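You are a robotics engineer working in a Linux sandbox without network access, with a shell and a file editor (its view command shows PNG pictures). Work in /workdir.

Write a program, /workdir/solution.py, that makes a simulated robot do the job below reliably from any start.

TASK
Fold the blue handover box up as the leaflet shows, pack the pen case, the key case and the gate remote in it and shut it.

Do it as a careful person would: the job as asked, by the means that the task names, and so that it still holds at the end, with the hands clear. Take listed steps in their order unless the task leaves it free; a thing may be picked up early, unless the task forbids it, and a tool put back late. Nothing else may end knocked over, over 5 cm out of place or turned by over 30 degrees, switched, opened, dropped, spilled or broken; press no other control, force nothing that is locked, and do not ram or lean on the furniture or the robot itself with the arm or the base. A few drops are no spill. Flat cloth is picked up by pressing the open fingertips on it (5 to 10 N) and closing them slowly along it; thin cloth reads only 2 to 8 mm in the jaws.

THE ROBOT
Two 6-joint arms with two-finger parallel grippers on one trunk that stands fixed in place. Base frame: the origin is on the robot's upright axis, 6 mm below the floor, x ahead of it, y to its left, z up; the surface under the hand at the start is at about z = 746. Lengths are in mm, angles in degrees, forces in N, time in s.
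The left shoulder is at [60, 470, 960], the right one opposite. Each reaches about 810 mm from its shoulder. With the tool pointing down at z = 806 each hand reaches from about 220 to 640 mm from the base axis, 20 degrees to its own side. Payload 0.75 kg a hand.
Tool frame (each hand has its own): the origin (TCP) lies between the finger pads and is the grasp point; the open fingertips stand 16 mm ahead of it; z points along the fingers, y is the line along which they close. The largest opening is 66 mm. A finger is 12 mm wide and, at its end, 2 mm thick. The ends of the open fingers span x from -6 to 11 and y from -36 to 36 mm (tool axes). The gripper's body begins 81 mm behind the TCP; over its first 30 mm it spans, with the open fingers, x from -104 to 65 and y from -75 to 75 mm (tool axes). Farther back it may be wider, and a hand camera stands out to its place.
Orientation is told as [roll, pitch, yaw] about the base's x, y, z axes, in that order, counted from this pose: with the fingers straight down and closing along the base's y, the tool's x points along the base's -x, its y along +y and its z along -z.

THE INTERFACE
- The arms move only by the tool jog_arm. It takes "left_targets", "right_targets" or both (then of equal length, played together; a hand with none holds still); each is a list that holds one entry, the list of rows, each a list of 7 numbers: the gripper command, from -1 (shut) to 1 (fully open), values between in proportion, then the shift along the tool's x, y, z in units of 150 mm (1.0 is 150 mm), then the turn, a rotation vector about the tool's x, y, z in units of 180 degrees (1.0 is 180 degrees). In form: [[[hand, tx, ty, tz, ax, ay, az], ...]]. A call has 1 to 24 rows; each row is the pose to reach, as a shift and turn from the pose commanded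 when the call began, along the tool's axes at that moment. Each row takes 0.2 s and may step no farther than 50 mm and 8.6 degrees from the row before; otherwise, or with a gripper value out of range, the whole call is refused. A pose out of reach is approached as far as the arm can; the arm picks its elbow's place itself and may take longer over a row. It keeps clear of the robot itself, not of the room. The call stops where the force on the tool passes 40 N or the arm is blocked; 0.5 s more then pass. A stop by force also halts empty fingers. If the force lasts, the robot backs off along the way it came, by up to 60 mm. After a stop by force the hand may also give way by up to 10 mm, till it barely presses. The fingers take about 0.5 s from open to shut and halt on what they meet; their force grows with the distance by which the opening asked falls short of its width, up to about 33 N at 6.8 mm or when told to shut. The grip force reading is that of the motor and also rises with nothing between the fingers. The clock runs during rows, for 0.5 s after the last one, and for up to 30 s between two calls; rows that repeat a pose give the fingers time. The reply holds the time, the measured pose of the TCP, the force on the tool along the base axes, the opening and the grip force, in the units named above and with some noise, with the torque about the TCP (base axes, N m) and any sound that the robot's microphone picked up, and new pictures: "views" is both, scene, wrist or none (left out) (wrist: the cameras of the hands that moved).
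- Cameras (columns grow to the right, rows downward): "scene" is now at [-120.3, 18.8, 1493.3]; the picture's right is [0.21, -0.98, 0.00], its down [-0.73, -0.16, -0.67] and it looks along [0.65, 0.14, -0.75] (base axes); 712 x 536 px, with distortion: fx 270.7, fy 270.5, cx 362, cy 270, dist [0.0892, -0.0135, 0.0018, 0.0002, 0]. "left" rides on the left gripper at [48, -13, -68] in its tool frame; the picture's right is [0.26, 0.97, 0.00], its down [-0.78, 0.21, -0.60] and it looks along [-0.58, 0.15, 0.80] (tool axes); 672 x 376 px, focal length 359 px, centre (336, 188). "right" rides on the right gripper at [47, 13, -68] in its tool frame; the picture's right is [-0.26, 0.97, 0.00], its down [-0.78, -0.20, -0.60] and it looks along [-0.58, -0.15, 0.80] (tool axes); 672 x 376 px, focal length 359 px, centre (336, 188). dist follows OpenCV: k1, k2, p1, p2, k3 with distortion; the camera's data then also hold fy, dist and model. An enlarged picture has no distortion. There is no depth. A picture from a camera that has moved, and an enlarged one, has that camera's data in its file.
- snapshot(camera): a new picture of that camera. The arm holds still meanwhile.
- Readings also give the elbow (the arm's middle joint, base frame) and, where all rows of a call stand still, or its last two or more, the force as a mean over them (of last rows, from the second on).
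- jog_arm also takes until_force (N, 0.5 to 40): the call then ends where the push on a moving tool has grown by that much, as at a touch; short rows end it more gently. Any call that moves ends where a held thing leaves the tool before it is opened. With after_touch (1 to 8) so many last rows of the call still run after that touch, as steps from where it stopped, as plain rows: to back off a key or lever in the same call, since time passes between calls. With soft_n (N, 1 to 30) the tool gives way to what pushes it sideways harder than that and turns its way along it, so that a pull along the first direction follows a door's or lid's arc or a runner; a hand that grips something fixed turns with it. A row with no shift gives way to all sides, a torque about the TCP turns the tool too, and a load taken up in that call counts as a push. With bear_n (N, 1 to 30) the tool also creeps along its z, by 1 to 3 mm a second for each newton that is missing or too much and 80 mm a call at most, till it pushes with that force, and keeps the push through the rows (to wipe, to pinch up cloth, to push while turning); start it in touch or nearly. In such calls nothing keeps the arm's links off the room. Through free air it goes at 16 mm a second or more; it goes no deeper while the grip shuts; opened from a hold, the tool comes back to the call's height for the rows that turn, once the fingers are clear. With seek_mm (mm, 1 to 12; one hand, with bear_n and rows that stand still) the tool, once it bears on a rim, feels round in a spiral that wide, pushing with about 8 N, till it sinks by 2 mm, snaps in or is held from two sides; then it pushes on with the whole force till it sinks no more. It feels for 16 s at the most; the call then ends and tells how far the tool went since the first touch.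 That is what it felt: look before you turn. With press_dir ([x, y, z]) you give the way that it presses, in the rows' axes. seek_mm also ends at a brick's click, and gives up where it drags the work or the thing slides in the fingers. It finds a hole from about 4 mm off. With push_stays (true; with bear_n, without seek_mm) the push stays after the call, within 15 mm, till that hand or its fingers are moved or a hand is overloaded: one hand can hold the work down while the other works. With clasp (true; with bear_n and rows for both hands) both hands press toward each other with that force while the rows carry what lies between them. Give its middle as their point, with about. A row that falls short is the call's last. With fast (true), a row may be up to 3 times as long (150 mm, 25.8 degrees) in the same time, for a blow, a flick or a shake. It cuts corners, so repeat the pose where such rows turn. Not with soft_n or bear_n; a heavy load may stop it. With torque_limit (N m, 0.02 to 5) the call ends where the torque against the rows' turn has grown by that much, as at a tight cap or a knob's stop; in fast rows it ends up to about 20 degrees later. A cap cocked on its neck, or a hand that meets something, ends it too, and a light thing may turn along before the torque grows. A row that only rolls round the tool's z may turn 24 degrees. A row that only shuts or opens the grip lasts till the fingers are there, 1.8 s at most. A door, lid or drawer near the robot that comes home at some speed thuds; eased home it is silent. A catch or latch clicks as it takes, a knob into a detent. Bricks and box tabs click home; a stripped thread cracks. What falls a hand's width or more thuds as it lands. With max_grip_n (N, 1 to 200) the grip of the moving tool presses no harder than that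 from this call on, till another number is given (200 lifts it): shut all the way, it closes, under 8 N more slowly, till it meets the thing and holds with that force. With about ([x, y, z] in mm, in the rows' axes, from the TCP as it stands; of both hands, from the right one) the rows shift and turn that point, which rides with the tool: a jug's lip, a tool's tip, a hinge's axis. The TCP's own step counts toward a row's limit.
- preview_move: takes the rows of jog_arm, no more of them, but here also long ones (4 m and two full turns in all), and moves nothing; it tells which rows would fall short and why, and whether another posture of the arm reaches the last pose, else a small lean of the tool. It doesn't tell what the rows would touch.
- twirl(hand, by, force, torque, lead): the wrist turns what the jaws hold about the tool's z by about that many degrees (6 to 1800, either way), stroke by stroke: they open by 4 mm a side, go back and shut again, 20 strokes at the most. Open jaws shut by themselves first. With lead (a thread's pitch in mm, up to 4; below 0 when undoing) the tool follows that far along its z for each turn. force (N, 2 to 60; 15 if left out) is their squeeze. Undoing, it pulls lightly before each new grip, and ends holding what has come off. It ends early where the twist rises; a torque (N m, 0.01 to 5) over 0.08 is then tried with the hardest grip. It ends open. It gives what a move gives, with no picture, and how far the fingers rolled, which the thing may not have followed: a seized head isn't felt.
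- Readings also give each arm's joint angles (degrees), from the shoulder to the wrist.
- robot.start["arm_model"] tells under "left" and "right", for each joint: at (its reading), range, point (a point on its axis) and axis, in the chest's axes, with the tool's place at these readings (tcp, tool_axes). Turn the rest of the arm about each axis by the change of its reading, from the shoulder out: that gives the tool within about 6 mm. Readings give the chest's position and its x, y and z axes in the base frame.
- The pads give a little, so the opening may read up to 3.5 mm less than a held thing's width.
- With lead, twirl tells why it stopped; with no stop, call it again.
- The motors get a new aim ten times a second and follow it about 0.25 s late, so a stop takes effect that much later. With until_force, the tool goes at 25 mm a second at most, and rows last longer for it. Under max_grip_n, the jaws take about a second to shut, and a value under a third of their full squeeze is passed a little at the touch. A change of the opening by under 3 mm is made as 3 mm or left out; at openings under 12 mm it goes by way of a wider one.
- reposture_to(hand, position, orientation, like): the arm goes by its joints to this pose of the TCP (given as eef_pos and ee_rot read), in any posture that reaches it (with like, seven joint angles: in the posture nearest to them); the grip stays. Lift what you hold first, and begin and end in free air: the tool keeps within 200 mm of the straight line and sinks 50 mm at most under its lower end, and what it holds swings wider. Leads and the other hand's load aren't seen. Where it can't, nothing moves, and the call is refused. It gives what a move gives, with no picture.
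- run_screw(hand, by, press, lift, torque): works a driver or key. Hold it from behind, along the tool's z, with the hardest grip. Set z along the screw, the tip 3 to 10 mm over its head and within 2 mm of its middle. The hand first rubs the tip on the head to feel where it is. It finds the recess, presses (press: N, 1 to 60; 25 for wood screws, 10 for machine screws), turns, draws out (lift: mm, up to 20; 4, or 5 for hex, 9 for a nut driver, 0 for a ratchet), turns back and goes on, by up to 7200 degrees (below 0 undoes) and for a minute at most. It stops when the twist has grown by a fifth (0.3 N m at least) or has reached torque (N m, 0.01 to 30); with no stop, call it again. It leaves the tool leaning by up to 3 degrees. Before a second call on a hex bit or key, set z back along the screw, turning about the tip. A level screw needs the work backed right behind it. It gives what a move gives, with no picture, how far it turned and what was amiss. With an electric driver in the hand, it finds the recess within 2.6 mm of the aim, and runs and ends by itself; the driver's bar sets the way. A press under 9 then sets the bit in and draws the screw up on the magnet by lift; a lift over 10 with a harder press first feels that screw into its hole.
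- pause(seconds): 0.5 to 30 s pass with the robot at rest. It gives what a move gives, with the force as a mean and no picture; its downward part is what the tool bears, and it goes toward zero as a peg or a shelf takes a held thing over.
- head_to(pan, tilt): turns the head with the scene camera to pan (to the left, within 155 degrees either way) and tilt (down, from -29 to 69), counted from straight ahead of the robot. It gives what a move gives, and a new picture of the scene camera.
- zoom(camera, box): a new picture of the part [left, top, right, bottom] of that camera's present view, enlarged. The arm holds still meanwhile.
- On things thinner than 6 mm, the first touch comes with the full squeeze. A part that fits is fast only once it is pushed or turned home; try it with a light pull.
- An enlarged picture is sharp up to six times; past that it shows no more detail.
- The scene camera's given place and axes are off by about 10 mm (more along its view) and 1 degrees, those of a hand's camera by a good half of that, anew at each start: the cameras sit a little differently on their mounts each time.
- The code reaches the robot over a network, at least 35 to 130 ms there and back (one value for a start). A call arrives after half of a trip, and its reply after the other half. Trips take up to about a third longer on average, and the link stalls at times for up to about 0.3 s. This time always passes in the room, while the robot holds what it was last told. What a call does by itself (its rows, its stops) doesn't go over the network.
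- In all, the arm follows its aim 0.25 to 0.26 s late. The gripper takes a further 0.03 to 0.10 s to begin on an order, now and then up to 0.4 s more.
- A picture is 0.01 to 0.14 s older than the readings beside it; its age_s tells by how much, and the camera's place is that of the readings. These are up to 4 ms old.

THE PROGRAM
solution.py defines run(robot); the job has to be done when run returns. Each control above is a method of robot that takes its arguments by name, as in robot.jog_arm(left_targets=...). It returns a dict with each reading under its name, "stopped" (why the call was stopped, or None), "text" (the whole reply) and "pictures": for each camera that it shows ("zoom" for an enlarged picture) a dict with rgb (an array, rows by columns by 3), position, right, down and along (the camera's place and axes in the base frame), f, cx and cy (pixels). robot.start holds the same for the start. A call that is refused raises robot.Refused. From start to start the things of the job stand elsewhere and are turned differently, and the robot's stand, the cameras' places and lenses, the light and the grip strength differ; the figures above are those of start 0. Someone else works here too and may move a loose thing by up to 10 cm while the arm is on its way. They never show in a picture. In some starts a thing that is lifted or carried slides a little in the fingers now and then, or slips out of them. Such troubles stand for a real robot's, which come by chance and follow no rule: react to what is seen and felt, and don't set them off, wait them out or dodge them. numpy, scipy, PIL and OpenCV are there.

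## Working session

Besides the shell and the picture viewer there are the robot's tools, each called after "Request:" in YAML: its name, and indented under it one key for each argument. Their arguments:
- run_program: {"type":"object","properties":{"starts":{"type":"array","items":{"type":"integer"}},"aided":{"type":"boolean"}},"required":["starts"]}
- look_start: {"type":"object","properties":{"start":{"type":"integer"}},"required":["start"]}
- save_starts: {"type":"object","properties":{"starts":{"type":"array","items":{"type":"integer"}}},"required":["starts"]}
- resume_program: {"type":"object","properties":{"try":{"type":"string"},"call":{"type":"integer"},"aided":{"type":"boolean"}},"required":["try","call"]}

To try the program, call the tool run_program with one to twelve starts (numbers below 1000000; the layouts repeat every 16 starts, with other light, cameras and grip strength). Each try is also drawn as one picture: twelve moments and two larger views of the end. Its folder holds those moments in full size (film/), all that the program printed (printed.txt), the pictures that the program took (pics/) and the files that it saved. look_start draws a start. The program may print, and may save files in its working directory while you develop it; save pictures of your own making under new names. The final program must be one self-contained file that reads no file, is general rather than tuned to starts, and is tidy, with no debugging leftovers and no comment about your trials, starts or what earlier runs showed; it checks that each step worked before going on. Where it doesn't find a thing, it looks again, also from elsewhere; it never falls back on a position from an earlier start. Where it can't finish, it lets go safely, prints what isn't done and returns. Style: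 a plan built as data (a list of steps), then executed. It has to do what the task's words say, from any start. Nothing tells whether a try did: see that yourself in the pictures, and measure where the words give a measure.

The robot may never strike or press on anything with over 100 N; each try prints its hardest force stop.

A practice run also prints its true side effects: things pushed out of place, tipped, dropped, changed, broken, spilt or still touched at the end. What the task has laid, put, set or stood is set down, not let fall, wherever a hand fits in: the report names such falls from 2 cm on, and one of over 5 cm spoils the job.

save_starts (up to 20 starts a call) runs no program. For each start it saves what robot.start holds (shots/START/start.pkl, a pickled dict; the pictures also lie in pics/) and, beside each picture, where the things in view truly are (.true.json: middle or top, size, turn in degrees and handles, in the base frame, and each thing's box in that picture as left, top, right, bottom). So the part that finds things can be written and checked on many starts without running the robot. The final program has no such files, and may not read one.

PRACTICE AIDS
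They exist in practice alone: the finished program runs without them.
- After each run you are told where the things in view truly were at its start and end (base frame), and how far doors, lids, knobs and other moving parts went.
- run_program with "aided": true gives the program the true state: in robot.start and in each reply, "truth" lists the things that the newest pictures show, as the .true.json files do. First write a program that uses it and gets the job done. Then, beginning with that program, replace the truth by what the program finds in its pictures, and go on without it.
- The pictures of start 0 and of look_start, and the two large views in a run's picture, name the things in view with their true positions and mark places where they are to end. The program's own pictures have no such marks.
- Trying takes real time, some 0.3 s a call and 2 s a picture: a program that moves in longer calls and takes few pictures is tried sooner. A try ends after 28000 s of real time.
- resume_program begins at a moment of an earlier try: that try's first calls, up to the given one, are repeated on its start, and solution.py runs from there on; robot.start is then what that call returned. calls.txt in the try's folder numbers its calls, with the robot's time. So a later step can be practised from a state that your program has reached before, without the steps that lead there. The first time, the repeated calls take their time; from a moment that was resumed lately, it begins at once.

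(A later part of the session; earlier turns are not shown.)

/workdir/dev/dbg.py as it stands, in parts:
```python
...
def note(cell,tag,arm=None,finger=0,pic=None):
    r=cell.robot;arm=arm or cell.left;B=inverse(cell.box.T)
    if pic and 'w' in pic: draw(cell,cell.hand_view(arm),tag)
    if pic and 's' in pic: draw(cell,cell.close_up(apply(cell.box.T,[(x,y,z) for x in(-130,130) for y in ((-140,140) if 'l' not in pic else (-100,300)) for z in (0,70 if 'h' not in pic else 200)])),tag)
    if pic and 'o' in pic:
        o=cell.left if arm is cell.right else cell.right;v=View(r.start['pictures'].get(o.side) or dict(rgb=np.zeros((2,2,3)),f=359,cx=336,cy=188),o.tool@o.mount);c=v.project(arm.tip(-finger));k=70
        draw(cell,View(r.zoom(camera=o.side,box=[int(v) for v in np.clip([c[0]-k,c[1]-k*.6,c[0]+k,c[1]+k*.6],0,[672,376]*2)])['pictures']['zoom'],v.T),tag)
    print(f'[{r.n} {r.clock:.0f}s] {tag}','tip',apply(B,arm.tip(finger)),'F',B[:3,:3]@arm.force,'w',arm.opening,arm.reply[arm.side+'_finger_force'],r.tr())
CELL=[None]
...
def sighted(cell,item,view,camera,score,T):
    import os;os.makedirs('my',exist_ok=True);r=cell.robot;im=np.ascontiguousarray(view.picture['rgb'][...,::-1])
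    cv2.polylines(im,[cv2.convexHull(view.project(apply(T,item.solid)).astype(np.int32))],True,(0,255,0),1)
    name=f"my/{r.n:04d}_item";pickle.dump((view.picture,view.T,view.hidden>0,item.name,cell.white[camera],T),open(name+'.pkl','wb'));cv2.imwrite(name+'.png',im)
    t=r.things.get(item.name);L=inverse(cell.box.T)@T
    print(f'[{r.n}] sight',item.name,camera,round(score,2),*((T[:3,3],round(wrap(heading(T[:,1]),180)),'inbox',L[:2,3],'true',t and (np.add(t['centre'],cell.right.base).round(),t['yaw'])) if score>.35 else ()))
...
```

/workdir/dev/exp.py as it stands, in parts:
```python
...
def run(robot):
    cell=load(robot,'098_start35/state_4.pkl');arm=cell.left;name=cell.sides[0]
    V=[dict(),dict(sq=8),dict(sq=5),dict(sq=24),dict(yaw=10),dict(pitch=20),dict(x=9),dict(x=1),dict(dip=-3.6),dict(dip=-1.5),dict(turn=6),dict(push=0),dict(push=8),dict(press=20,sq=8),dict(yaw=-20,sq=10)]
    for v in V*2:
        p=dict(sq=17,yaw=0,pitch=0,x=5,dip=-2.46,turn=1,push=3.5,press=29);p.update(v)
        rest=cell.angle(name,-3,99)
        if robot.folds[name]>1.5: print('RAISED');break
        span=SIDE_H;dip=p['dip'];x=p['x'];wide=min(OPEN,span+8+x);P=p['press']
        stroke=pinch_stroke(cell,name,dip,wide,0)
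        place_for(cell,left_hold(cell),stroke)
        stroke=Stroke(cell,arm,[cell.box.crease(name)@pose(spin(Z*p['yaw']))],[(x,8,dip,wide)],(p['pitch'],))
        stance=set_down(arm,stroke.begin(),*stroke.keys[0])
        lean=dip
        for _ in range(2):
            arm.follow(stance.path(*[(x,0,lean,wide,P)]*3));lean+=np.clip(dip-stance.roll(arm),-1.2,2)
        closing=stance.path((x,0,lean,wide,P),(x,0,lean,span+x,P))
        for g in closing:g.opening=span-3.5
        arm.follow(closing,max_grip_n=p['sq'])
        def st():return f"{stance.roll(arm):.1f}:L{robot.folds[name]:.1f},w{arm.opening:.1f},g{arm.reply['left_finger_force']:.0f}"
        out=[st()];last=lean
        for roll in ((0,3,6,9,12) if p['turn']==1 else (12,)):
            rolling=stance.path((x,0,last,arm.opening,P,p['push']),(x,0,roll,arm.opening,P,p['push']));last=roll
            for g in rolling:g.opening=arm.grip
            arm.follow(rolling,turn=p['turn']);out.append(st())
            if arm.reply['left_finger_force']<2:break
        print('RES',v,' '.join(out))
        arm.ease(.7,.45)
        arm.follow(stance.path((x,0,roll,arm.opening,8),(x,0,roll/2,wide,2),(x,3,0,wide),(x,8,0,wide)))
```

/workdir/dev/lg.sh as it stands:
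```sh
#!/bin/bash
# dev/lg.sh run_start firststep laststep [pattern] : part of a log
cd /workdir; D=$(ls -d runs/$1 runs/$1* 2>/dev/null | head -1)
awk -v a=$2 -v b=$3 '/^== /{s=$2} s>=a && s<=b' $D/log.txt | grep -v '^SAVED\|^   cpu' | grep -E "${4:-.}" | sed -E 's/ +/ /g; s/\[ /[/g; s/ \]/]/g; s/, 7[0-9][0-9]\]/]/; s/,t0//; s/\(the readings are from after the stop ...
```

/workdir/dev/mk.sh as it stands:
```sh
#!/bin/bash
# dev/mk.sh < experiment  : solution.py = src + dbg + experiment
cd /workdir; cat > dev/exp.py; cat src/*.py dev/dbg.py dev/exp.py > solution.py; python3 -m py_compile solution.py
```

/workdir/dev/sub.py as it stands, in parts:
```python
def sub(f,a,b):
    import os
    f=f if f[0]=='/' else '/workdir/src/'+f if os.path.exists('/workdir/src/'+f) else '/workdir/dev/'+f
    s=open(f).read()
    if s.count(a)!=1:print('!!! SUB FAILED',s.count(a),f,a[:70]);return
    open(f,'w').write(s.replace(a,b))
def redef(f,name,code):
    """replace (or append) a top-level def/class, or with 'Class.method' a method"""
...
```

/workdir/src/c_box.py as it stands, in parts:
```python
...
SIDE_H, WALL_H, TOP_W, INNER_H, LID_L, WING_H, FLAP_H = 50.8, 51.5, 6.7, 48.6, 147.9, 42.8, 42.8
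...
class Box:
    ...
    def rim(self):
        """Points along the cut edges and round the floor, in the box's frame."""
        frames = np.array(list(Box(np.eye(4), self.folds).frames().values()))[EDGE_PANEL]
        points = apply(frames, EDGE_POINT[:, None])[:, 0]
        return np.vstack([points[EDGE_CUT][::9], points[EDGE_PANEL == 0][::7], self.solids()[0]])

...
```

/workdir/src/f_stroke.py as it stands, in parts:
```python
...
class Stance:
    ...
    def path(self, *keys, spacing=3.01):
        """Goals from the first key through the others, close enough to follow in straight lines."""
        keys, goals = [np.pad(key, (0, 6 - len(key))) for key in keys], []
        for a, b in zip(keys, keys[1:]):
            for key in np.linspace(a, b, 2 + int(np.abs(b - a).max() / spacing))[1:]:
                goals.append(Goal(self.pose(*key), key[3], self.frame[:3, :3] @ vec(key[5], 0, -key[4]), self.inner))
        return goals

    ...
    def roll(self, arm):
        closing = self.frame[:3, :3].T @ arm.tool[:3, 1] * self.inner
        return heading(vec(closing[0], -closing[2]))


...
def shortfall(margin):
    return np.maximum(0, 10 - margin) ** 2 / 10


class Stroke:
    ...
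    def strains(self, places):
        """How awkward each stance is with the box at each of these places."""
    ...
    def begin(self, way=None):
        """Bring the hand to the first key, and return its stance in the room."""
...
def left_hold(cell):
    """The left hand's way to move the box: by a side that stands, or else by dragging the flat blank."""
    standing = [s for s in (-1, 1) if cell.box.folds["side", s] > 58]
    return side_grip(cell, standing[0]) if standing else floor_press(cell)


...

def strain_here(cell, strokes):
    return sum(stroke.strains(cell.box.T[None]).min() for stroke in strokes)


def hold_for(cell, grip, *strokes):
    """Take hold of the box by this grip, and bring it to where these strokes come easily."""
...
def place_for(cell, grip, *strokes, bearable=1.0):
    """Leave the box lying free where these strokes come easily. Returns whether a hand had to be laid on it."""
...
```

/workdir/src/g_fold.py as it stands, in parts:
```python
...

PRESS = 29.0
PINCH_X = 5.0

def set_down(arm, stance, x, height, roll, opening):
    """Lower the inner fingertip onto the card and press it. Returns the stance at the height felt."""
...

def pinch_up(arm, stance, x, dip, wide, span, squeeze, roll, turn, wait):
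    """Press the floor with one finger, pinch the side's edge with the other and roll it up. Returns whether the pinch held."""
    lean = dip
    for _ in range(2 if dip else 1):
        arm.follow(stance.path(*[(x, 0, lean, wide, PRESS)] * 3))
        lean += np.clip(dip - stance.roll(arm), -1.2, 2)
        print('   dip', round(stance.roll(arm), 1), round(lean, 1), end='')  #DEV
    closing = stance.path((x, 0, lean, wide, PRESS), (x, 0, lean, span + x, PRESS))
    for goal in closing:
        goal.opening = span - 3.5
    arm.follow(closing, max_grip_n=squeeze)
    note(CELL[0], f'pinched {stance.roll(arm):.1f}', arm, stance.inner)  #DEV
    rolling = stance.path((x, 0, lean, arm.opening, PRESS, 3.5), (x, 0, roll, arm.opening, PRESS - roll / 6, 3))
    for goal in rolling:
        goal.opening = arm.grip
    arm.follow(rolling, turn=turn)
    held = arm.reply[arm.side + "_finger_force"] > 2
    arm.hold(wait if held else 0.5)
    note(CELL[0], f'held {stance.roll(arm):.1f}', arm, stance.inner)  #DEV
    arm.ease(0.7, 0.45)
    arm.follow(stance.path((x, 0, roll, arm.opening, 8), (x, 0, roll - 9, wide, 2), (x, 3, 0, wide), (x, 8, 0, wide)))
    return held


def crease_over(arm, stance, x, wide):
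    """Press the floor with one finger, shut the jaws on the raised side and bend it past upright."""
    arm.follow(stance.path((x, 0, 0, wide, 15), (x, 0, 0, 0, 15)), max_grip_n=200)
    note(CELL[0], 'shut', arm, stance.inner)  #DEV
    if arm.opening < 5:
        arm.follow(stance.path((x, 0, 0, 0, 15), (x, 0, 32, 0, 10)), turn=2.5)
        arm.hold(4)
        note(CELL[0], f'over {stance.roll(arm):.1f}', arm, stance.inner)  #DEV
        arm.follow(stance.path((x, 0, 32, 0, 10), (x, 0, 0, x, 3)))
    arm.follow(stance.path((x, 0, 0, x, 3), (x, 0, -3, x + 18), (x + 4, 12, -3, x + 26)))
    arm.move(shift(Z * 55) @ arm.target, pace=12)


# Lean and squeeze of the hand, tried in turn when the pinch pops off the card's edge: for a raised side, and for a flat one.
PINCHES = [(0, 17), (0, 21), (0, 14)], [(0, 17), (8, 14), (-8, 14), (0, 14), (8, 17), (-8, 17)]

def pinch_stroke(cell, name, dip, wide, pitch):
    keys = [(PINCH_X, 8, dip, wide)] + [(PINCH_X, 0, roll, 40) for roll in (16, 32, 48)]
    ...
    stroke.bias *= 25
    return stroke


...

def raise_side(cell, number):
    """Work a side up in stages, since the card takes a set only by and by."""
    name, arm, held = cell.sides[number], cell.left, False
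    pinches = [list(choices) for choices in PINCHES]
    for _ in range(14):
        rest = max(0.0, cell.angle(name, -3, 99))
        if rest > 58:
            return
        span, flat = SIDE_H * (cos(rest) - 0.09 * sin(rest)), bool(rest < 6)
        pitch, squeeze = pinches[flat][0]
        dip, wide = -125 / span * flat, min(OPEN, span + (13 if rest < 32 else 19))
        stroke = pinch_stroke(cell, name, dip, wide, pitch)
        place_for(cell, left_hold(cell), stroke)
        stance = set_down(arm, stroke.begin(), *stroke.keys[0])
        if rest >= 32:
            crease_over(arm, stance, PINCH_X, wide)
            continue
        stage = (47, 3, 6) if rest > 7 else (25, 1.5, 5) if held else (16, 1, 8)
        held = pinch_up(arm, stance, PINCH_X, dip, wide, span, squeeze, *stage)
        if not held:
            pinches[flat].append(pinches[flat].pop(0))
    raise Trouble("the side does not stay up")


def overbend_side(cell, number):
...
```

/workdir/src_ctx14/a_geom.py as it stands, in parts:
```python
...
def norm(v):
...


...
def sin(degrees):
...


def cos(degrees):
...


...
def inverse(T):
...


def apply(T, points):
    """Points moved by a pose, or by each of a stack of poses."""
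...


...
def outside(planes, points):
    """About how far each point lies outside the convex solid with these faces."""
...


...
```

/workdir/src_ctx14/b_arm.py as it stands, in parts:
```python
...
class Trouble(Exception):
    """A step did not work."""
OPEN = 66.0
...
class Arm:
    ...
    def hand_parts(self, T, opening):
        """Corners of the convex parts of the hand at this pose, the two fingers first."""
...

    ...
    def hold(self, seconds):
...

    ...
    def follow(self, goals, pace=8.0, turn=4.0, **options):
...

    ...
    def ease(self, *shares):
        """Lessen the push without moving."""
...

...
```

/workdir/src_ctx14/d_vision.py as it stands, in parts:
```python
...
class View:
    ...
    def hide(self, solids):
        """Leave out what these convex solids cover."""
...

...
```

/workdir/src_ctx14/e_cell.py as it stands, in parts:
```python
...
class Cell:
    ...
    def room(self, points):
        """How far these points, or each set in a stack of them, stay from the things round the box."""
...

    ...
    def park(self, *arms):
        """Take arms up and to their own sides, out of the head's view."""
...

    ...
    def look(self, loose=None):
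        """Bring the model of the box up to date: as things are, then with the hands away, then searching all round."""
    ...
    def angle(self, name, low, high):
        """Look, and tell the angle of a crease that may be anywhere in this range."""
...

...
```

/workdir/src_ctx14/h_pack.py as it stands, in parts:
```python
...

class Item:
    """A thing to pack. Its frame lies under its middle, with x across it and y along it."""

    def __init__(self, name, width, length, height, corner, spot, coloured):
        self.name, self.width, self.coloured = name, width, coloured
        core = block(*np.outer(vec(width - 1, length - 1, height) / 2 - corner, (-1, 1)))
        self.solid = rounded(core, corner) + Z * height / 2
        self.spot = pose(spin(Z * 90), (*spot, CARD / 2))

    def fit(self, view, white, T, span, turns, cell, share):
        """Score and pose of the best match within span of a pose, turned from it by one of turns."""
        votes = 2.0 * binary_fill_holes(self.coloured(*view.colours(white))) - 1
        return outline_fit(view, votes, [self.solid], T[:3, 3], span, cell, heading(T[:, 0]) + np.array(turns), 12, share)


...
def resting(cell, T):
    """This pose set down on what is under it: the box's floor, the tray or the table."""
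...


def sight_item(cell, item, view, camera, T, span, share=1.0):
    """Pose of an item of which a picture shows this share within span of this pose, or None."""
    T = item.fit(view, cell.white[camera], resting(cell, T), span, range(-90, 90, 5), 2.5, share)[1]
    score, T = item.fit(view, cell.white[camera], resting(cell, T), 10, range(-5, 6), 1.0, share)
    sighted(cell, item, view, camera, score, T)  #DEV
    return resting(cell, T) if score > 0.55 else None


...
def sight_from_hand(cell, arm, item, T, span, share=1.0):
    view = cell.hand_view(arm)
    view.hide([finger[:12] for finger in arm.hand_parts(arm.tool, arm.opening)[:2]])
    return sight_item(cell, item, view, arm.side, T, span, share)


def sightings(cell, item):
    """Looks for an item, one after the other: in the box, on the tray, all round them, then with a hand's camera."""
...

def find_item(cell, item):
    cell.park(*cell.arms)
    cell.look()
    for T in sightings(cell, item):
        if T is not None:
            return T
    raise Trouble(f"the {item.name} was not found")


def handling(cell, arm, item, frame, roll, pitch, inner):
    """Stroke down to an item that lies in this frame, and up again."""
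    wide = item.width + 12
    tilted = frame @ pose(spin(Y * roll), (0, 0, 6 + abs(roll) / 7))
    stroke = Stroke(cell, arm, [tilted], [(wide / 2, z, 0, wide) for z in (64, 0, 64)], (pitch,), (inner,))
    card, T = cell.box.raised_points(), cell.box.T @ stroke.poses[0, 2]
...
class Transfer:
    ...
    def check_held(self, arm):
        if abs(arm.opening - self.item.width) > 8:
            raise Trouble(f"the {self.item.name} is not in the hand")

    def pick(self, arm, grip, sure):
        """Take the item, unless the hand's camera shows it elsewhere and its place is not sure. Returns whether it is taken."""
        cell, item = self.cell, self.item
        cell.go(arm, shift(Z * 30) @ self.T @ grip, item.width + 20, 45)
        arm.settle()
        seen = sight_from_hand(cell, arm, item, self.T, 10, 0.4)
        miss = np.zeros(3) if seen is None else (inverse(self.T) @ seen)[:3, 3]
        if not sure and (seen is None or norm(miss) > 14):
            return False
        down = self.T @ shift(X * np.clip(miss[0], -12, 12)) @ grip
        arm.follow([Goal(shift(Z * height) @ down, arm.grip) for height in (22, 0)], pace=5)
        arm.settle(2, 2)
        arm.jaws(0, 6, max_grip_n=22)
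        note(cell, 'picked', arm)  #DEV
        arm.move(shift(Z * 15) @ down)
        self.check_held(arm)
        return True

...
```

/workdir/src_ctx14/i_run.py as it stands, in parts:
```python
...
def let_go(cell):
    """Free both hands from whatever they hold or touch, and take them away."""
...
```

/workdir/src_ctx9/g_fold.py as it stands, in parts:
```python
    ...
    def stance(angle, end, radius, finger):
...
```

Request:
resume_program:
  try: "098_start35"
  call: 49
  aided: true

```text
start 35: the program ran to its end; ended at 151 s after 39 calls; force stops 1, the hardest at 48 N; side effects: none; picture: runs/102_start35/film.png
truly, at the start (base frame, mm): blue handover box middle [413.0, 125.0, 740.0], turned 26.0 degrees; pen case middle [497.0, -225.0, 754.0], turned -88.0 degrees; blue handover box inside top [412.0, 127.0, 742.0], turned 26.0 degrees; key case middle [369.0, -201.0, 754.0], turned -85.0 degrees; gate remote middle [433.0, -246.0, 753.0], turned -97.0 degrees; blue handover box left side middle [305.0, 72.0, 740.0], turned to 0.0 degrees (shut 90.0, open 0.0); blue handover box left back ear middle [259.0, 165.0, 740.0], turned to 0.0 degrees (shut 90.0, open 0.0); blue handover box left front ear middle [352.0, -22.0, 740.0], turned to -0.0 degrees (shut 90.0, open 0.0); blue handover box back wall middle [366.0, 219.0, 740.0], turned to -0.0 degrees (shut 90.0, open 0.0); blue handover box front wall middle [459.0, 31.0, 740.0], turned to -0.0 degrees (shut 90.0, open 0.0); blue handover box wall top middle [472.0, 5.0, 740.0], turned to -0.0 degrees (shut 90.0, open 0.0); handover goods tray middle [433.0, -226.0, 744.0], turned -90.0 degrees; blue handover box inner wall middle [485.0, -20.0, 740.0],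 turned to -0.0 degrees (shut 90.0, open 0.0); blue handover box left lid wing middle [223.0, 262.0, 740.0], turned to 0.0 degrees (shut 90.0, open 0.0); blue handover box right side middle [520.0, 178.0, 740.0], turned to -0.0 degrees (shut 90.0, open 0.0); blue handover box lid middle [322.0, 308.0, 740.0], turned to -0.0 degrees (shut 90.0, open 0.0)
truly, at the end (base frame, mm): blue handover box middle [415.0, 125.0, 741.0], turned 27.0 degrees; pen case middle [497.0, -225.0, 754.0], turned -88.0 degrees; blue handover box inside top [414.0, 127.0, 742.0], turned 27.0 degrees; gate remote middle [433.0, -246.0, 753.0], turned -97.0 degrees; blue handover box left side middle [308.0, 72.0, 741.0], turned to 0.4 degrees (shut 90.0, open 0.0); blue handover box left front ear middle [355.0, -22.0, 741.0], turned to 0.0 degrees (shut 90.0, open 0.0); blue handover box left back ear middle [261.0, 165.0, 741.0], turned to 0.0 degrees (shut 90.0, open 0.0); blue handover box front wall middle [462.0, 32.0, 741.0], turned to 0.0 degrees (shut 90.0, open 0.0); blue handover box back wall middle [368.0, 219.0, 741.0], turned to 0.0 degrees (shut 90.0, open 0.0); blue handover box wall top middle [475.0, 6.0, 741.0], turned to -0.0 degrees (shut 90.0, open 0.0); blue handover box inner wall middle [488.0, -20.0, 741.0], turned to -0.0 degrees (shut 90.0, open 0.0); blue handover box left lid wing middle [224.0, 262.0, 741.0], turned to -0.0 degrees (shut 90.0, open 0.0); blue handover box right side middle [522.0, 179.0, 741.0], turned to 0.0 degrees (shut 90.0, open 0.0); blue handover box lid middle [323.0, 308.0, 741.0], turned to -0.0 degrees (shut 90.0, open 0.0); blue handover box right front ear middle [569.0, 85.0, 741.0], turned to 0.0 degrees (shut 90.0, open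 0.0); blue handover box right back ear middle [475.0, 272.0, 741.0], turned to 0.0 degrees (shut 90.0, open 0.0)
truly, parts that move: blue handover box left side turns from 90 (shut) to 0 (open) degrees: 0 at the start, 0 to 5.9 on the way, 0.4 at the end; blue handover box left back ear turns from 90 (shut) to 0 (open) degrees: 0 at the start, 0 to 0 on the way, 0 at the end; blue handover box left front ear turns from 90 (shut) to 0 (open) degrees: -0 at the start, -0 to -0 on the way, 0 at the end; blue handover box back wall turns from 90 (shut) to 0 (open) degrees: -0 at the start, -0 to -0 on the way, 0 at the end; blue handover box front wall turns from 90 (shut) to 0 (open) degrees: -0 at the start, -0 to -0 on the way, 0 at the end; blue handover box wall top turns from 90 (shut) to 0 (open) degrees: -0 at the start, -0 to -0 on the way, -0 at the end; blue handover box inner wall turns from 90 (shut) to 0 (open) degrees: -0 at the start, -0 to -0 on the way, -0 at the end; blue handover box left lid wing turns from 90 (shut) to 0 (open) degrees: 0 at the start, 0 to 0 on the way, -0 at the end
```

```bash
cd /workdir && grep -E "^RES|RAISED|Error|Trouble" runs/102_start35/log.txt | cut -c1-200
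```

```text
RES {} -2.4:L-0.0,w58.3,g15 0.5:L3.2,w57.8,g14 2.9:L5.9,w57.6,g16 5.5:L0.2,w46.8,g0
RES {'sq': 8} -2.2:L0.2,w55.2,g4 0.7:L3.2,w54.7,g9 3.0:L5.5,w54.5,g8 5.8:L0.4,w47.3,g0
    raise Trouble(f"the {self.side} arm was stopped")
<run_path>.Trouble: the left arm was stopped
```

```bash
cd /workdir && tail -22 runs/102_start35/log.txt | head -10 | cut -c1-220; python3 - <<'E'
s=open('/workdir/dev/exp.py').read()
a=s.index("    for v in V*2:\n")
body=s[a+len("    for v in V*2:\n"):]
s=s[:a]+"    def one(v):\n"+body.replace("print('RAISED');break","raise Exception('RAISED')")+'''    for v in V[2:]+V:
        try: one(v)
        except Trouble as t: print('RES',v,t);let_go(cell)
'''
open('/tmp/e.py','w').write(s)
E
bash dev/mk.sh < /tmp/e.py
```

```text
[68 123s] look  255/260 [424. 115.] 26 L=0.7(0.2)
  stroke left 0 1 0 0.0
[72 129s] pressed -1.2 tip [-89.2  -0.8   1.4] F [ 1.6  2.2 19.7] w 64.1 1.0 box[413, 125, 740],26,t0 
RES {'sq': 8} -2.2:L0.2,w55.2,g4 0.7:L3.2,w54.7,g9 3.0:L5.5,w54.5,g8 5.8:L0.4,w47.3,g0
[81 140s] look  251/256 [425. 115.] 26 L=0.8(0.4)
  stroke left 0 1 0 0.0
[86 147s] pressed -1.8 tip [-88.7   0.2   1.5] F [ 1.7  4.2 29.4] w 64.1 1.3 box[415, 125, 740],27,t0 
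  TXT 87 stopped in row 2 (left hand): the force on the tool passed its limit at 48 N (the readings are from after the stop); the commanded pose is now the measured one
Traceback (most recent call last):
  File "solution.py", line 2268, in run
```

Request:
resume_program:
  try: "098_start35"
  call: 49
  aided: true

```text
start 35: the program ran to its end; ended at 477 s after 256 calls; force stops 4, the hardest at 48 N; side effects: none; picture: runs/103_start35/film.png
truly, at the start (base frame, mm): blue handover box middle [413.0, 125.0, 740.0], turned 26.0 degrees; pen case middle [497.0, -225.0, 754.0], turned -88.0 degrees; blue handover box inside top [412.0, 127.0, 742.0], turned 26.0 degrees; key case middle [369.0, -201.0, 754.0], turned -85.0 degrees; gate remote middle [433.0, -246.0, 753.0], turned -97.0 degrees; blue handover box left side middle [305.0, 72.0, 740.0], turned to 0.0 degrees (shut 90.0, open 0.0); blue handover box left back ear middle [259.0, 165.0, 740.0], turned to 0.0 degrees (shut 90.0, open 0.0); blue handover box left front ear middle [352.0, -22.0, 740.0], turned to -0.0 degrees (shut 90.0, open 0.0); blue handover box back wall middle [366.0, 219.0, 740.0], turned to -0.0 degrees (shut 90.0, open 0.0); blue handover box front wall middle [459.0, 31.0, 740.0], turned to -0.0 degrees (shut 90.0, open 0.0); blue handover box wall top middle [472.0, 5.0, 740.0], turned to -0.0 degrees (shut 90.0, open 0.0); handover goods tray middle [433.0, -226.0, 744.0], turned -90.0 degrees; blue handover box inner wall middle [485.0, -20.0, 740.0], turned to -0.0 degrees (shut 90.0, open 0.0); blue handover box left lid wing middle [223.0, 262.0, 740.0], turned to 0.0 degrees (shut 90.0, open 0.0); blue handover box right side middle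 [520.0, 178.0, 740.0], turned to -0.0 degrees (shut 90.0, open 0.0); blue handover box lid middle [322.0, 308.0, 740.0], turned to -0.0 degrees (shut 90.0, open 0.0)
truly, at the end (base frame, mm): blue handover box middle [426.0, 147.0, 741.0], turned 26.0 degrees; gate remote middle [433.0, -246.0, 753.0], turned -97.0 degrees; blue handover box left side middle [318.0, 95.0, 741.0], turned to 1.6 degrees (shut 90.0, open 0.0); blue handover box left front ear middle [363.0, 0.0, 741.0], turned to 0.0 degrees (shut 90.0, open 0.0); blue handover box left back ear middle [273.0, 189.0, 741.0], turned to 0.1 degrees (shut 90.0, open 0.0); blue handover box front wall middle [471.0, 52.0, 741.0], turned to 0.1 degrees (shut 90.0, open 0.0); blue handover box back wall middle [380.0, 241.0, 741.0], turned to 0.0 degrees (shut 90.0, open 0.0); blue handover box wall top middle [484.0, 26.0, 741.0], turned to -0.0 degrees (shut 90.0, open 0.0); blue handover box inner wall middle [496.0, 1.0, 741.0], turned to -0.0 degrees (shut 90.0, open 0.0); blue handover box left lid wing middle [238.0, 286.0, 741.0], turned to 0.0 degrees (shut 90.0, open 0.0); blue handover box right side middle [534.0, 198.0, 741.0], turned to 0.0 degrees (shut 90.0, open 0.0); blue handover box lid middle [337.0, 331.0, 741.0], turned to -0.0 degrees (shut 90.0, open 0.0); blue handover box right front ear middle [579.0, 104.0, 741.0], turned to 0.0 degrees (shut 90.0, open 0.0); blue handover box right back ear middle [488.0, 292.0, 741.0], turned to 0.1 degrees (shut 90.0, open 0.0); blue handover box right lid wing middle [434.0, 381.0, 741.0], turned to 0.0 degrees (shut 90.0, open 0.0); blue handover box lid flap middle [296.0, 416.0, 741.0], turned to 0.0 degrees (shut 90.0, open 0.0)
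truly, parts that move: blue handover box left side turns from 90 (shut) to 0 (open) degrees: 0 at the start, 0 to 15.9 on the way, 1.6 at the end; blue handover box left back ear turns from 90 (shut) to 0 (open) degrees: 0 at the start, 0 to 0.1 on the way, 0.1 at the end; blue handover box left front ear turns from 90 (shut) to 0 (open) degrees: -0 at the start, -0 to -0 on the way, 0 at the end; blue handover box back wall turns from 90 (shut) to 0 (open) degrees: -0 at the start, -0 to 0.1 on the way, 0 at the end; blue handover box front wall turns from 90 (shut) to 0 (open) degrees: -0 at the start, -0 to 0.4 on the way, 0.1 at the end; blue handover box wall top turns from 90 (shut) to 0 (open) degrees: -0 at the start, -0 to -0 on the way, -0 at the end; blue handover box inner wall turns from 90 (shut) to 0 (open) degrees: -0 at the start, -0 to -0 on the way, -0 at the end; blue handover box left lid wing turns from 90 (shut) to 0 (open) degrees: 0 at the start, 0 to 0 on the way, 0 at the end
```

```bash
cd /workdir && grep -E "^RES|RAISED|Error|Trouble" runs/103_start35/log.txt | cut -c1-200
```

```text
RES {'sq': 5} -2.5:L0.0,w55.2,g10 0.6:L3.2,w54.7,g6 3.1:L5.8,w54.7,g6 5.4:L0.4,w45.8,g0
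RES {'sq': 24} the left arm was stopped
RES {'yaw': 10} -2.0:L0.0,w57.1,g16 0.7:L0.0,w47.0,g0
RES {'pitch': 20} -1.2:L0.0,w53.8,g16 1.1:L0.0,w47.3,g0
RES {'x': 9} -2.4:L-0.0,w58.6,g16 0.6:L3.5,w58.3,g15 3.1:L6.3,w58.1,g14 5.5:L8.8,w57.8,g16 8.0:L0.0,w45.8,g0
RES {'x': 1} -2.2:L-0.0,w51.6,g13 0.2:L2.6,w51.4,g13 2.8:L5.1,w51.1,g12 5.2:L0.7,w46.8,g0
RES {'dip': -3.6} the left arm was stopped
RES {'dip': -1.5} -1.7:L0.5,w54.2,g16 0.6:L2.9,w54.0,g16 3.1:L5.5,w54.0,g15 5.3:L0.6,w48.5,g0
RES {'turn': 6} the left arm was stopped
RES {'push': 0} -2.4:L0.5,w55.0,g16 1.3:L4.5,w54.7,g16 3.9:L7.2,w54.7,g15 6.4:L9.6,w54.5,g15 9.0:L12.3,w54.2,g16 11.5:L0.0,w48.7,g0
RES {'push': 8} -2.2:L-0.0,w55.0,g16 -0.5:L0.0,w48.5,g2 1.4:L0.0,w46.6,g0
RES {'press': 20, 'sq': 8} -2.7:L0.1,w55.2,g9 -0.2:L2.8,w55.0,g8 2.7:L5.9,w54.7,g8 5.4:L8.8,w54.7,g8 7.9:L11.4,w54.5,g7 10.8:L0.1,w48.0,g0
RES {'yaw': -20, 'sq': 10} -2.2:L0.0,w58.3,g9 0.8:L3.6,w58.3,g8 3.5:L6.8,w58.1,g8 6.1:L9.8,w58.1,g8 8.9:L13.0,w57.8,g10 11.4:L15.9,w57.6,g9
RES {} -2.5:L0.3,w55.4,g15 0.5:L3.6,w55.2,g16 3.0:L6.3,w55.2,g16 5.5:L8.7,w54.7,g15 8.3:L11.7,w54.7,g14 10.7:L14.3,w54.5,g16
RES {'sq': 8} the left arm was stopped
RES {'sq': 5} -2.6:L1.3,w55.7,g8 0.4:L4.5,w55.7,g6 3.0:L7.2,w55.4,g6 5.5:L9.7,w55.2,g5 7.8:L11.9,w55.2,g5 10.5:L14.3,w55.0,g4
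RES {'sq': 24} -2.2:L1.0,w56.2,g22 0.3:L3.8,w55.9,g19 2.7:L6.3,w55.7,g18 5.2:L9.0,w55.7,g18 7.8:L11.7,w55.4,g17 10.3:L14.3,w55.2,g19
RES {'yaw': 10} -2.3:L0.6,w57.1,g16 0.5:L3.7,w56.4,g16 3.0:L6.3,w55.7,g16 5.5:L8.8,w55.2,g15 8.0:L11.5,w55.2,g16 10.6:L1.6,w48.7,g0
    if robot.folds[name]>1.5: raise Exception('RAISED')
Exception: RAISED
```

```bash
cd /workdir && python3 - <<'E'
import re
s=open('/workdir/dev/exp.py').read()
s=re.sub(r"    V=\[.*\n","    V=[dict(),dict(push=-3),dict(yaw=20),dict(yaw=-20),dict(x=9),dict(sq=5),dict(sq=12),dict(push=-6),dict(turn=4),dict(push=3.5),dict(press=14,sq=6)]\n",s)
s=s.replace("p=dict(sq=17,yaw=0,pitch=0,x=5,dip=-2.46,turn=1,push=3.5,press=29)","p=dict(sq=8,yaw=0,pitch=0,x=5,dip=-2.46,turn=1,push=0,press=21)")
s=s.replace("((0,3,6,9,12) if p['turn']==1 else (12,))","((4,8,11) if p['turn']==1 else (11,))").replace("V[2:]+V","V*3")
s=s.replace("if robot.folds[name]>1.5: raise Exception('RAISED')","if robot.folds[name]>2.5: raise Exception('RAISED')")
s=s.replace("arm.follow(stance.path((x,0,roll,arm.opening,8),(x,0,roll/2,wide,2)","arm.follow(stance.path((x,0,roll,arm.opening,8),(x,0,roll,wide,8),(x,0,roll,wide,8),(x,0,roll/2,wide,2)")
open('/tmp/e.py','w').write(s)
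E
bash dev/mk.sh < /tmp/e.py
```

```text
(no output)
```

Request:
resume_program:
  try: "098_start35"
  call: 49
  aided: true

```text
start 35: the program ran to its end; ended at 508 s after 279 calls; force stops 0; side effects: none; picture: runs/104_start35/film.png
truly, at the start (base frame, mm): blue handover box middle [413.0, 125.0, 740.0], turned 26.0 degrees; pen case middle [497.0, -225.0, 754.0], turned -88.0 degrees; blue handover box inside top [412.0, 127.0, 742.0], turned 26.0 degrees; key case middle [369.0, -201.0, 754.0], turned -85.0 degrees; gate remote middle [433.0, -246.0, 753.0], turned -97.0 degrees; blue handover box left side middle [305.0, 72.0, 740.0], turned to 0.0 degrees (shut 90.0, open 0.0); blue handover box left back ear middle [259.0, 165.0, 740.0], turned to 0.0 degrees (shut 90.0, open 0.0); blue handover box left front ear middle [352.0, -22.0, 740.0], turned to -0.0 degrees (shut 90.0, open 0.0); blue handover box back wall middle [366.0, 219.0, 740.0], turned to -0.0 degrees (shut 90.0, open 0.0); blue handover box front wall middle [459.0, 31.0, 740.0], turned to -0.0 degrees (shut 90.0, open 0.0); blue handover box wall top middle [472.0, 5.0, 740.0], turned to -0.0 degrees (shut 90.0, open 0.0); handover goods tray middle [433.0, -226.0, 744.0], turned -90.0 degrees; blue handover box inner wall middle [485.0, -20.0, 740.0], turned to -0.0 degrees (shut 90.0, open 0.0); blue handover box left lid wing middle [223.0, 262.0, 740.0], turned to 0.0 degrees (shut 90.0, open 0.0); blue handover box right side middle [520.0, 178.0, 740.0], turned to -0.0 degrees (shut 90.0, open 0.0); blue handover box lid middle [322.0, 308.0, 740.0], turned to -0.0 degrees (shut 90.0, open 0.0)
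truly, at the end (base frame, mm): blue handover box middle [417.0, 117.0, 741.0], turned 27.0 degrees; blue handover box inside top [416.0, 119.0, 742.0], turned 27.0 degrees; gate remote middle [433.0, -246.0, 753.0], turned -97.0 degrees; blue handover box left side middle [311.0, 63.0, 742.0], turned to 2.9 degrees (shut 90.0, open 0.0); blue handover box left front ear middle [359.0, -31.0, 742.0], turned to 0.0 degrees (shut 90.0, open 0.0); blue handover box left back ear middle [263.0, 155.0, 742.0], turned to 0.1 degrees (shut 90.0, open 0.0); blue handover box front wall middle [465.0, 24.0, 741.0], turned to 0.0 degrees (shut 90.0, open 0.0); blue handover box back wall middle [369.0, 211.0, 741.0], turned to 0.0 degrees (shut 90.0, open 0.0); blue handover box wall top middle [478.0, -1.0, 741.0], turned to -0.0 degrees (shut 90.0, open 0.0); blue handover box inner wall middle [491.0, -27.0, 741.0], turned to -0.0 degrees (shut 90.0, open 0.0); blue handover box left lid wing middle [225.0, 252.0, 740.0], turned to -0.0 degrees (shut 90.0, open 0.0); blue handover box right side middle [523.0, 172.0, 741.0], turned to 0.0 degrees (shut 90.0, open 0.0); blue handover box lid middle [323.0, 299.0, 740.0], turned to -0.0 degrees (shut 90.0, open 0.0); blue handover box right front ear middle [571.0, 79.0, 741.0], turned to 0.0 degrees (shut 90.0, open 0.0); blue handover box right back ear middle [475.0, 265.0, 741.0], turned to 0.0 degrees (shut 90.0, open 0.0); handover goods tray middle [433.0, -226.0, 744.0], turned -90.0 degrees
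truly, parts that move: blue handover box left side turns from 90 (shut) to 0 (open) degrees: 0 at the start, 0 to 16.5 on the way, 2.9 at the end; blue handover box left back ear turns from 90 (shut) to 0 (open) degrees: 0 at the start, 0 to 0.1 on the way, 0.1 at the end; blue handover box left front ear turns from 90 (shut) to 0 (open) degrees: -0 at the start, -0 to -0 on the way, 0 at the end; blue handover box back wall turns from 90 (shut) to 0 (open) degrees: -0 at the start, -0 to -0 on the way, 0 at the end; blue handover box front wall turns from 90 (shut) to 0 (open) degrees: -0 at the start, -0 to -0 on the way, 0 at the end; blue handover box wall top turns from 90 (shut) to 0 (open) degrees: -0 at the start, -0 to -0 on the way, -0 at the end; blue handover box inner wall turns from 90 (shut) to 0 (open) degrees: -0 at the start, -0 to -0 on the way, -0 at the end; blue handover box left lid wing turns from 90 (shut) to 0 (open) degrees: 0 at the start, 0 to 0 on the way, -0 at the end
```

```bash
cd /workdir && grep -E "^RES|RAISED|Error|Trouble" runs/104_start35/log.txt | sort -s -k2,3 | cut -c1-200
```

```text
Exception: RAISED
    if robot.folds[name]>2.5: raise Exception('RAISED')
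RES {'press': 14, 'sq': 6} -2.6:L0.1,w55.0,g6 4.5:L7.4,w54.7,g5 8.2:L0.0,w46.6,g0
RES {'press': 14, 'sq': 6} -2.8:L1.8,w55.0,g13 4.3:L9.7,w54.7,g6 8.2:L13.8,w54.7,g5 10.9:L15.6,w54.5,g5
RES {'push': -3} -2.5:L0.0,w54.7,g9 5.8:L0.3,w48.5,g2 9.0:L0.3,w48.0,g1
RES {'push': -3} -2.6:L0.1,w54.7,g6 5.4:L1.2,w48.0,g2
RES {'push': -6} -2.6:L0.0,w56.4,g9 6.8:L1.1,w46.8,g3 10.3:L1.1,w46.3,g0
RES {'push': -6} -2.7:L0.1,w54.5,g10 6.5:L2.4,w48.7,g2 10.4:L2.4,w48.2,g1
RES {'push': 3.5} -2.8:L0.0,w54.0,g9 4.0:L7.1,w53.5,g7 7.1:L10.4,w53.3,g7 10.0:L13.1,w53.3,g7
RES {'push': 3.5} -2.8:L1.4,w55.0,g6 3.9:L8.4,w54.5,g10 7.2:L12.1,w54.2,g8 9.8:L14.8,w54.2,g9
RES {'sq': 12} -2.5:L0.1,w53.8,g9 4.4:L7.5,w53.3,g10 8.2:L11.3,w53.3,g10 10.9:L0.0,w46.8,g0
RES {'sq': 12} -2.6:L1.2,w56.4,g10 4.1:L8.6,w56.2,g9 7.9:L12.9,w55.9,g10 10.5:L15.3,w55.7,g10
RES {'sq': 5} -2.6:L0.0,w56.9,g7 4.7:L8.0,w56.6,g5 8.3:L0.0,w48.0,g0
RES {'sq': 5} -2.5:L1.0,w58.1,g3 4.2:L1.2,w47.8,g0
RES {'turn': 4} -2.4:L1.1,w55.7,g7 11.1:L0.0,w45.8,g0
RES {'turn': 4} -2.4:L2.5,w55.2,g8 10.7:L16.5,w54.7,g6
RES {'x': 9} -2.7:L-0.0,w58.8,g9 4.6:L8.2,w58.6,g8 8.3:L0.0,w47.3,g0
RES {'x': 9} -2.5:L-0.0,w57.8,g6 4.7:L1.0,w49.0,g0
RES {'yaw': -20} -2.1:L0.5,w57.1,g9 4.6:L8.0,w56.6,g8 8.3:L0.0,w47.5,g0
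RES {'yaw': -20} -2.5:L-0.0,w58.6,g9 4.4:L8.2,w58.3,g8 8.2:L0.0,w47.3,g0
RES {'yaw': 20} -2.4:L0.1,w60.0,g9 4.7:L0.5,w49.7,g0
RES {'yaw': 20} -2.2:L1.2,w61.0,g7 4.8:L0.2,w55.7,g0
RES {} -2.6:L0.0,w54.5,g9 4.7:L7.9,w54.0,g8 8.4:L11.6,w54.0,g7 11.1:L0.0,w47.3,g0
RES {} -2.7:L2.2,w54.0,g9 4.6:L10.1,w53.5,g8 8.4:L14.0,w53.3,g6 10.8:L15.8,w53.3,g7
RES {} -2.8:L0.1,w54.5,g7 4.4:L7.7,w54.0,g5 8.3:L0.0,w48.7,g0
```

```bash
cd /workdir && ls runs/098_start30 | head -20 | tr '\n' ' '; grep -l -i "fell\|dropped" runs/098_start30/*.txt runs/098_start30/*.json 2>/dev/null; bash dev/lg.sh 098_start30 25 27 . | cut -c1-200 | head -60
```

```text
calls.txt film film.png log.txt my pics printed.txt servo.pkl solution.py state_0.pkl state_1.pkl state_10.pkl state_11.pkl state_12.pkl state_13.pkl state_14.pkl state_15.pkl state_16.pkl state_17.pkl state_18.pkl == 25 pack the pen case
[741] look 633/745 [422. 55.] 29 
[742] sight pen case scene -0.07
[743] sight pen case scene 0.9 [397. -378.9 748.2] 81 inbox [-229.3 -368.9] true (array([402., -374., 757.]), -100.0)
 transfer 27 1 2.6 right -11
[747] sight pen case right 0.93 [394.5 -374.4 748.2] 80 inbox [-229.3 -363.8] true (array([402., -374., 757.]), -100.0)
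[750] picked tip [-228.3 -363.5 11.9] F [-2.3 1.4 3.8] w 37.2 19.3 
[755] put tip [5. 28.6 10.7] F [0.9 1.4 1.] w 37.2 19.2 
[760] look 625/745 [422. 54.] 29 
[761] sight pen case scene 0.9 [412.1 79.5 746.2] 28 inbox [3.1 26.7] true (array([416., 83., 755.]), -152.0)
== 26 pack the key case
[762] look 624/745 [422. 55.] 29 
[763] sight key case scene 0.16
[764] sight key case scene 0.91 [275.5 -327.4 748.2] 83 inbox [-311.1 -265.6] true (array([281., -324., 757.]), -97.0)
 transfer -14 1 0.4 right 0
[767] sight key case right 0.95 [275.5 -324.4 748.2] 83 inbox [-309.7 -263.] true (array([281., -324., 757.]), -97.0)
[769] picked tip [-316.5 -269.7 9.4] F [-0.7 -0.4 4.] w 37.2 19.1 
 TXT 771 stopped in row 1 (right hand): the held thing left the tool
While trying to pack the key case: the key case is not in the hand
[775] trouble tip [124.8 473.4 307.7] F [2.6 -0.7 0.8] w 66.0 0.1 
[782] look 626/745 [422. 54.] 29 
[783] sight key case scene 0.16
[784] sight key case scene 0.88 [269.5 -326.4 748.2] 83 inbox [-315.9 -261.9] true (array([274., -323., 757.]), -98.0)
 transfer -27 -1 1.2 right 0
[786] sight key case right 0.95 [268. -327.4 748.2] 82 inbox [-317.7 -262.1] true (array([274., -323., 757.]), -98.0)
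[788] picked tip [-319.1 -264.7 11.6] F [-0.8 -0.8 3.4] w 37.5 19.9 
[792] put tip [-36.8 -26. 9.7] F [-6.5 -4.4 6.8] w 37.5 19.8 
[797] look 619/747 [422. 53.] 29 
[798] sight key case scene 0.84 [399.3 11.9 746.2] 28 inbox [-40.1 -24.5] true (array([403., 14., 755.]), 28.0)
== 27 pack the gate remote
[799] look 622/747 [422. 53.] 29 
[800] sight gate remote scene 0.08
[801] sight gate remote scene 0.94 [328.5 -383.9 748.2] 72 inbox [-295.1 -335.4] true (array([336., -381., 756.]), -109.0)
 transfer -40 1 2.4 right 0
[804] sight gate remote right 0.87 [327.5 -383.9 748.2] 70 inbox [-296. -334.9] true (array([336., -381., 756.]), -109.0)
[806] picked tip [-293.6 -331.8 11.9] F [-0.3 0.9 3.1] w 35.1 19.7 
 TXT 808 stopped in row 9 (right hand): the held thing left the tool
While trying to pack the gate remote: the gate remote is not in the hand
[811] trouble tip [131.3 473.3 307.6] F [1.1 -0.9 0.5] w 66.0 0.0 
[818] look 623/747 [422. 53.] 29 
[819] sight gate remote scene 0.08
[820] sight gate remote scene 0.28
[821] sight gate remote scene 0.54 [402.4 -488.3 743.2] 48 inbox [-281.7 -462.6] true (array([417., -491., 757.]), 57.0)
[823] sight gate remote right 0.38 [402.5 -487.9 743.2] 63 inbox [-281.3 -462.3] true (array([417., -491., 757.]), 57.0)
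[825] sight gate remote right 0.3
[827] sight gate remote right 0.26
[829] sight gate remote right 0.49 [225.3 185.4 743.2] -60 inbox [-107.2 211.8] true (array([417., -491., 757.]), 57.0)
While trying to pack the gate remote: the gate remote was not found
[830] trouble tip [131.3 473.3 307.6] F [1.1 0.2 0.7] w 66.0 0.1 
[837] look 624/747 [422. 53.] 29 
[838] sight gate remote scene 0.08
[839] sight gate remote scene 0.29
[840] sight gate remote scene 0.54 [402.4 -491.3 743.2] 66 inbox [-283.1 -465.2] true (array([417., -491., 757.]), 57.0)
[842] sight gate remote right 0.51 [407.5 -485.4 743.2] 27 inbox [-275.7 -462.6] true (array([417., -491., 757.]), 57.0)
[844] sight gate remote right 0.31
[846] sight gate remote right 0.26
[848] sight gate remote right 0.49 [225.3 185.4 743.2] -61 inbox [-107.2 211.8] true (array([417., -491., 757.]), 57.0)
While trying to pack the gate remote: the gate remote was not found
[849] trouble tip [131.3 473.3 307.6] F [1.3 -0.9 0.7] w 66.0 0.0 
[856] look 625/747 [422. 53.] 29 
```

```bash
cd /workdir && cp -r src src_ctx15 && bash dev/ed.sh <<'E'
redef('g_fold.py','pinch_up','''def pinch(arm, stance, dip, wide, span, squeeze, roll, turn):
    """Press the floor with one finger, pinch the side's edge with the other and roll it up."""
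    x, lean, press = PINCH_X, dip, min(28, 12 + squeeze)
    for _ in range(2 if dip else 1):
        arm.follow(stance.path(*[(x, 0, lean, wide, press)] * 3))
        lean += np.clip(dip - stance.roll(arm), -1.2, 2)
    closing = stance.path((x, 0, lean, wide, press), (x, 0, lean, span + x, press))
    for goal in closing:
        goal.opening = span - 3.5
    arm.follow(closing, max_grip_n=squeeze)
    note(CELL[0], f'pinched {stance.roll(arm):.1f}', arm, stance.inner)  #DEV
    rolling = stance.path((x, 0, lean, arm.opening, press, 3), (x, 0, roll, arm.opening, press - roll / 6, 3))
    for goal in rolling:
        goal.opening = arm.grip
    arm.follow(rolling, turn=turn)


def pinch_up(arm, stance, dip, wide, span, squeeze, roll, turn, wait):
    """Roll a side up by its edge and give its crease time. Returns whether the pinch held."""
    x = PINCH_X
    if roll < 20:
        # A first small lift leaves the edge clear of the table, where the pad gets a better hold on it.
        pinch(arm, stance, dip, wide, span, squeeze, 0, turn)
        arm.follow(stance.path((x, 0, 0, arm.opening, 20), (x, 0, 0, wide, 20)))
    pinch(arm, stance, dip, wide, span, squeeze, roll, turn)
    held = arm.reply[arm.side + "_finger_force"] > 2
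    arm.hold(wait if held else 0.5)
    note(CELL[0], f'held {stance.roll(arm):.1f}', arm, stance.inner)  #DEV
    arm.ease(0.7, 0.45)
    arm.follow(stance.path((x, 0, roll, arm.opening, 8), (x, 0, roll - 9, wide, 2), (x, 3, 0, wide), (x, 8, 0, wide)))
    return held
''')
sub('g_fold.py','PRESS = 29.0\n','')
sub('g_fold.py','def crease_over(arm, stance, x, wide):\n    """Press the floor with one finger, shut the jaws on the raised side and bend it past upright."""\n','def crease_over(arm, stance, wide):\n    """Press the floor with one finger, shut the jaws on the raised side and bend it past upright."""\n    x = PINCH_X\n')
sub('g_fold.py','[(0, 17), (8, 14), (-8, 14), (0, 14), (8, 17), (-8, 17)]','[(0, 11), (0, 17), (-8, 14), (0, 8), (8, 14)]')
redef('g_fold.py','raise_side','''def raise_side(cell, number):
    """Work a side up in stages, since the card takes a set only by and by."""
    name, arm, held, high_rolls = cell.sides[number], cell.left, False, 0
    pinches = [list(choices) for choices in PINCHES]
    for _ in range(25):
        rest = max(0.0, cell.angle(name, -3, 99))
        if rest > 58:
            return
        span, flat = SIDE_H * (cos(rest) - 0.09 * sin(rest)), bool(rest < 6)
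        pitch, squeeze = pinches[flat][0]
        dip, wide = -125 / span * flat, min(OPEN, span + (13 if rest < 32 else 19))
        stroke = pinch_stroke(cell, name, dip, wide, pitch)
        place_for(cell, left_hold(cell), stroke)
        stance = set_down(arm, stroke.begin(), *stroke.keys[0])
        if rest >= (32 if high_rolls > 1 else 45):
            crease_over(arm, stance, wide)
            continue
        stage = (47, 3, 6) if rest > 7 else (25, 1.5, 5) if held else (16, 1, 8)
        held = pinch_up(arm, stance, dip, wide, span, squeeze, *stage)
        high_rolls += rest > 7 and (held or rest > 25)
        if not held:
            pinches[flat].append(pinches[flat].pop(0))
    raise Trouble("the side does not stay up")
''')
redef('f_stroke.py','strain_here','''def strain_here(cell, strokes):
    """How awkward these strokes are, and how cramped the box is, where it lies now."""
    cramped = shortfall(cell.room(apply(cell.box.T, cell.box.rim())) - 10)
    return cramped + sum(stroke.strains(cell.box.T[None]).min() for stroke in strokes)
''')
redef('h_pack.py','sight_item','''def sight_item(cell, item, view, camera, T, span, share=1.0):
    """Score and pose of the best match for an item within span of this pose, if a picture shows this share of it."""
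    T = item.fit(view, cell.white[camera], resting(cell, T), span, range(-90, 90, 5), 2.5, share)[1]
    score, T = item.fit(view, cell.white[camera], resting(cell, T), 10, range(-5, 6), 1.0, share)
    sighted(cell, item, view, camera, score, T)  #DEV
    return score, resting(cell, T)
''')
sub('h_pack.py','view.hide([finger[:12] for finger in arm.hand_parts(arm.tool, arm.opening)[:2]])','view.hide([finger[:12] for finger in arm.hand_parts(arm.tool, arm.opening)[:2]])')
redef('h_pack.py','find_item','''def find_item(cell, item):
    """Pose of the first good match, or else of the best fair one, as of a dropped item that lies askew."""
    cell.park(*cell.arms)
    cell.look()
    best, found = FAIR_MATCH, None
    for score, T in sightings(cell, item):
        if score > best and outside(cell.obstacles["plate"], T[:3, 3]) > 10:
            best, found = score, T
        if best > GOOD_MATCH:
            break
    if found is None:
        raise Trouble(f"the {item.name} was not found")
    return found
''')
sub('h_pack.py','''        seen = sight_from_hand(cell, arm, item, self.T, 10, 0.4)
        miss = np.zeros(3) if seen is None else (inverse(self.T) @ seen)[:3, 3]
        if not sure and (seen is None or norm(miss) > 14):''','''        score, seen = sight_from_hand(cell, arm, item, self.T, 10, 0.4)
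        miss = (inverse(self.T) @ seen)[:3, 3] * (score > FAIR_MATCH)
        if not sure and (score < GOOD_MATCH or norm(miss) > 14):''')
sub('h_pack.py','if abs(arm.opening - self.item.width) > 8:','if not 12 < arm.opening < self.item.width + 8:')
sub('h_pack.py','''class Item:''','''GOOD_MATCH, FAIR_MATCH = 0.55, 0.38


class Item:''')
E
grep -n "PRESS\b" src/*.py; sed -n '/^def outline_fit/,/^$/p;/def hide/,/^$/p' src/d_vision.py; rm -f pics/m.png; python3 dev/mont.py pics/m.png 3 520 runs/098_start30/my/082[1-9]_item.png runs/098_start30/my/0842_item.png
```

```text
    def hide(self, solids):
        """Leave out what these convex solids cover."""
        for corners in solids:
            hull = cv2.convexHull(np.clip(self.project(corners), -9999, 9999).astype(np.int32))
            cv2.fillConvexPoly(self.hidden, hull, 1)
        self.hidden = cv2.dilate(self.hidden, np.ones((int(self.picture["f"] / 70),) * 2))

def outline_fit(view, votes, solids, centre, span, cell, yaws, ring, share=1.0):
    """Slide and turn the outline of convex solids over a picture's votes, laid on the level plane through centre.
```

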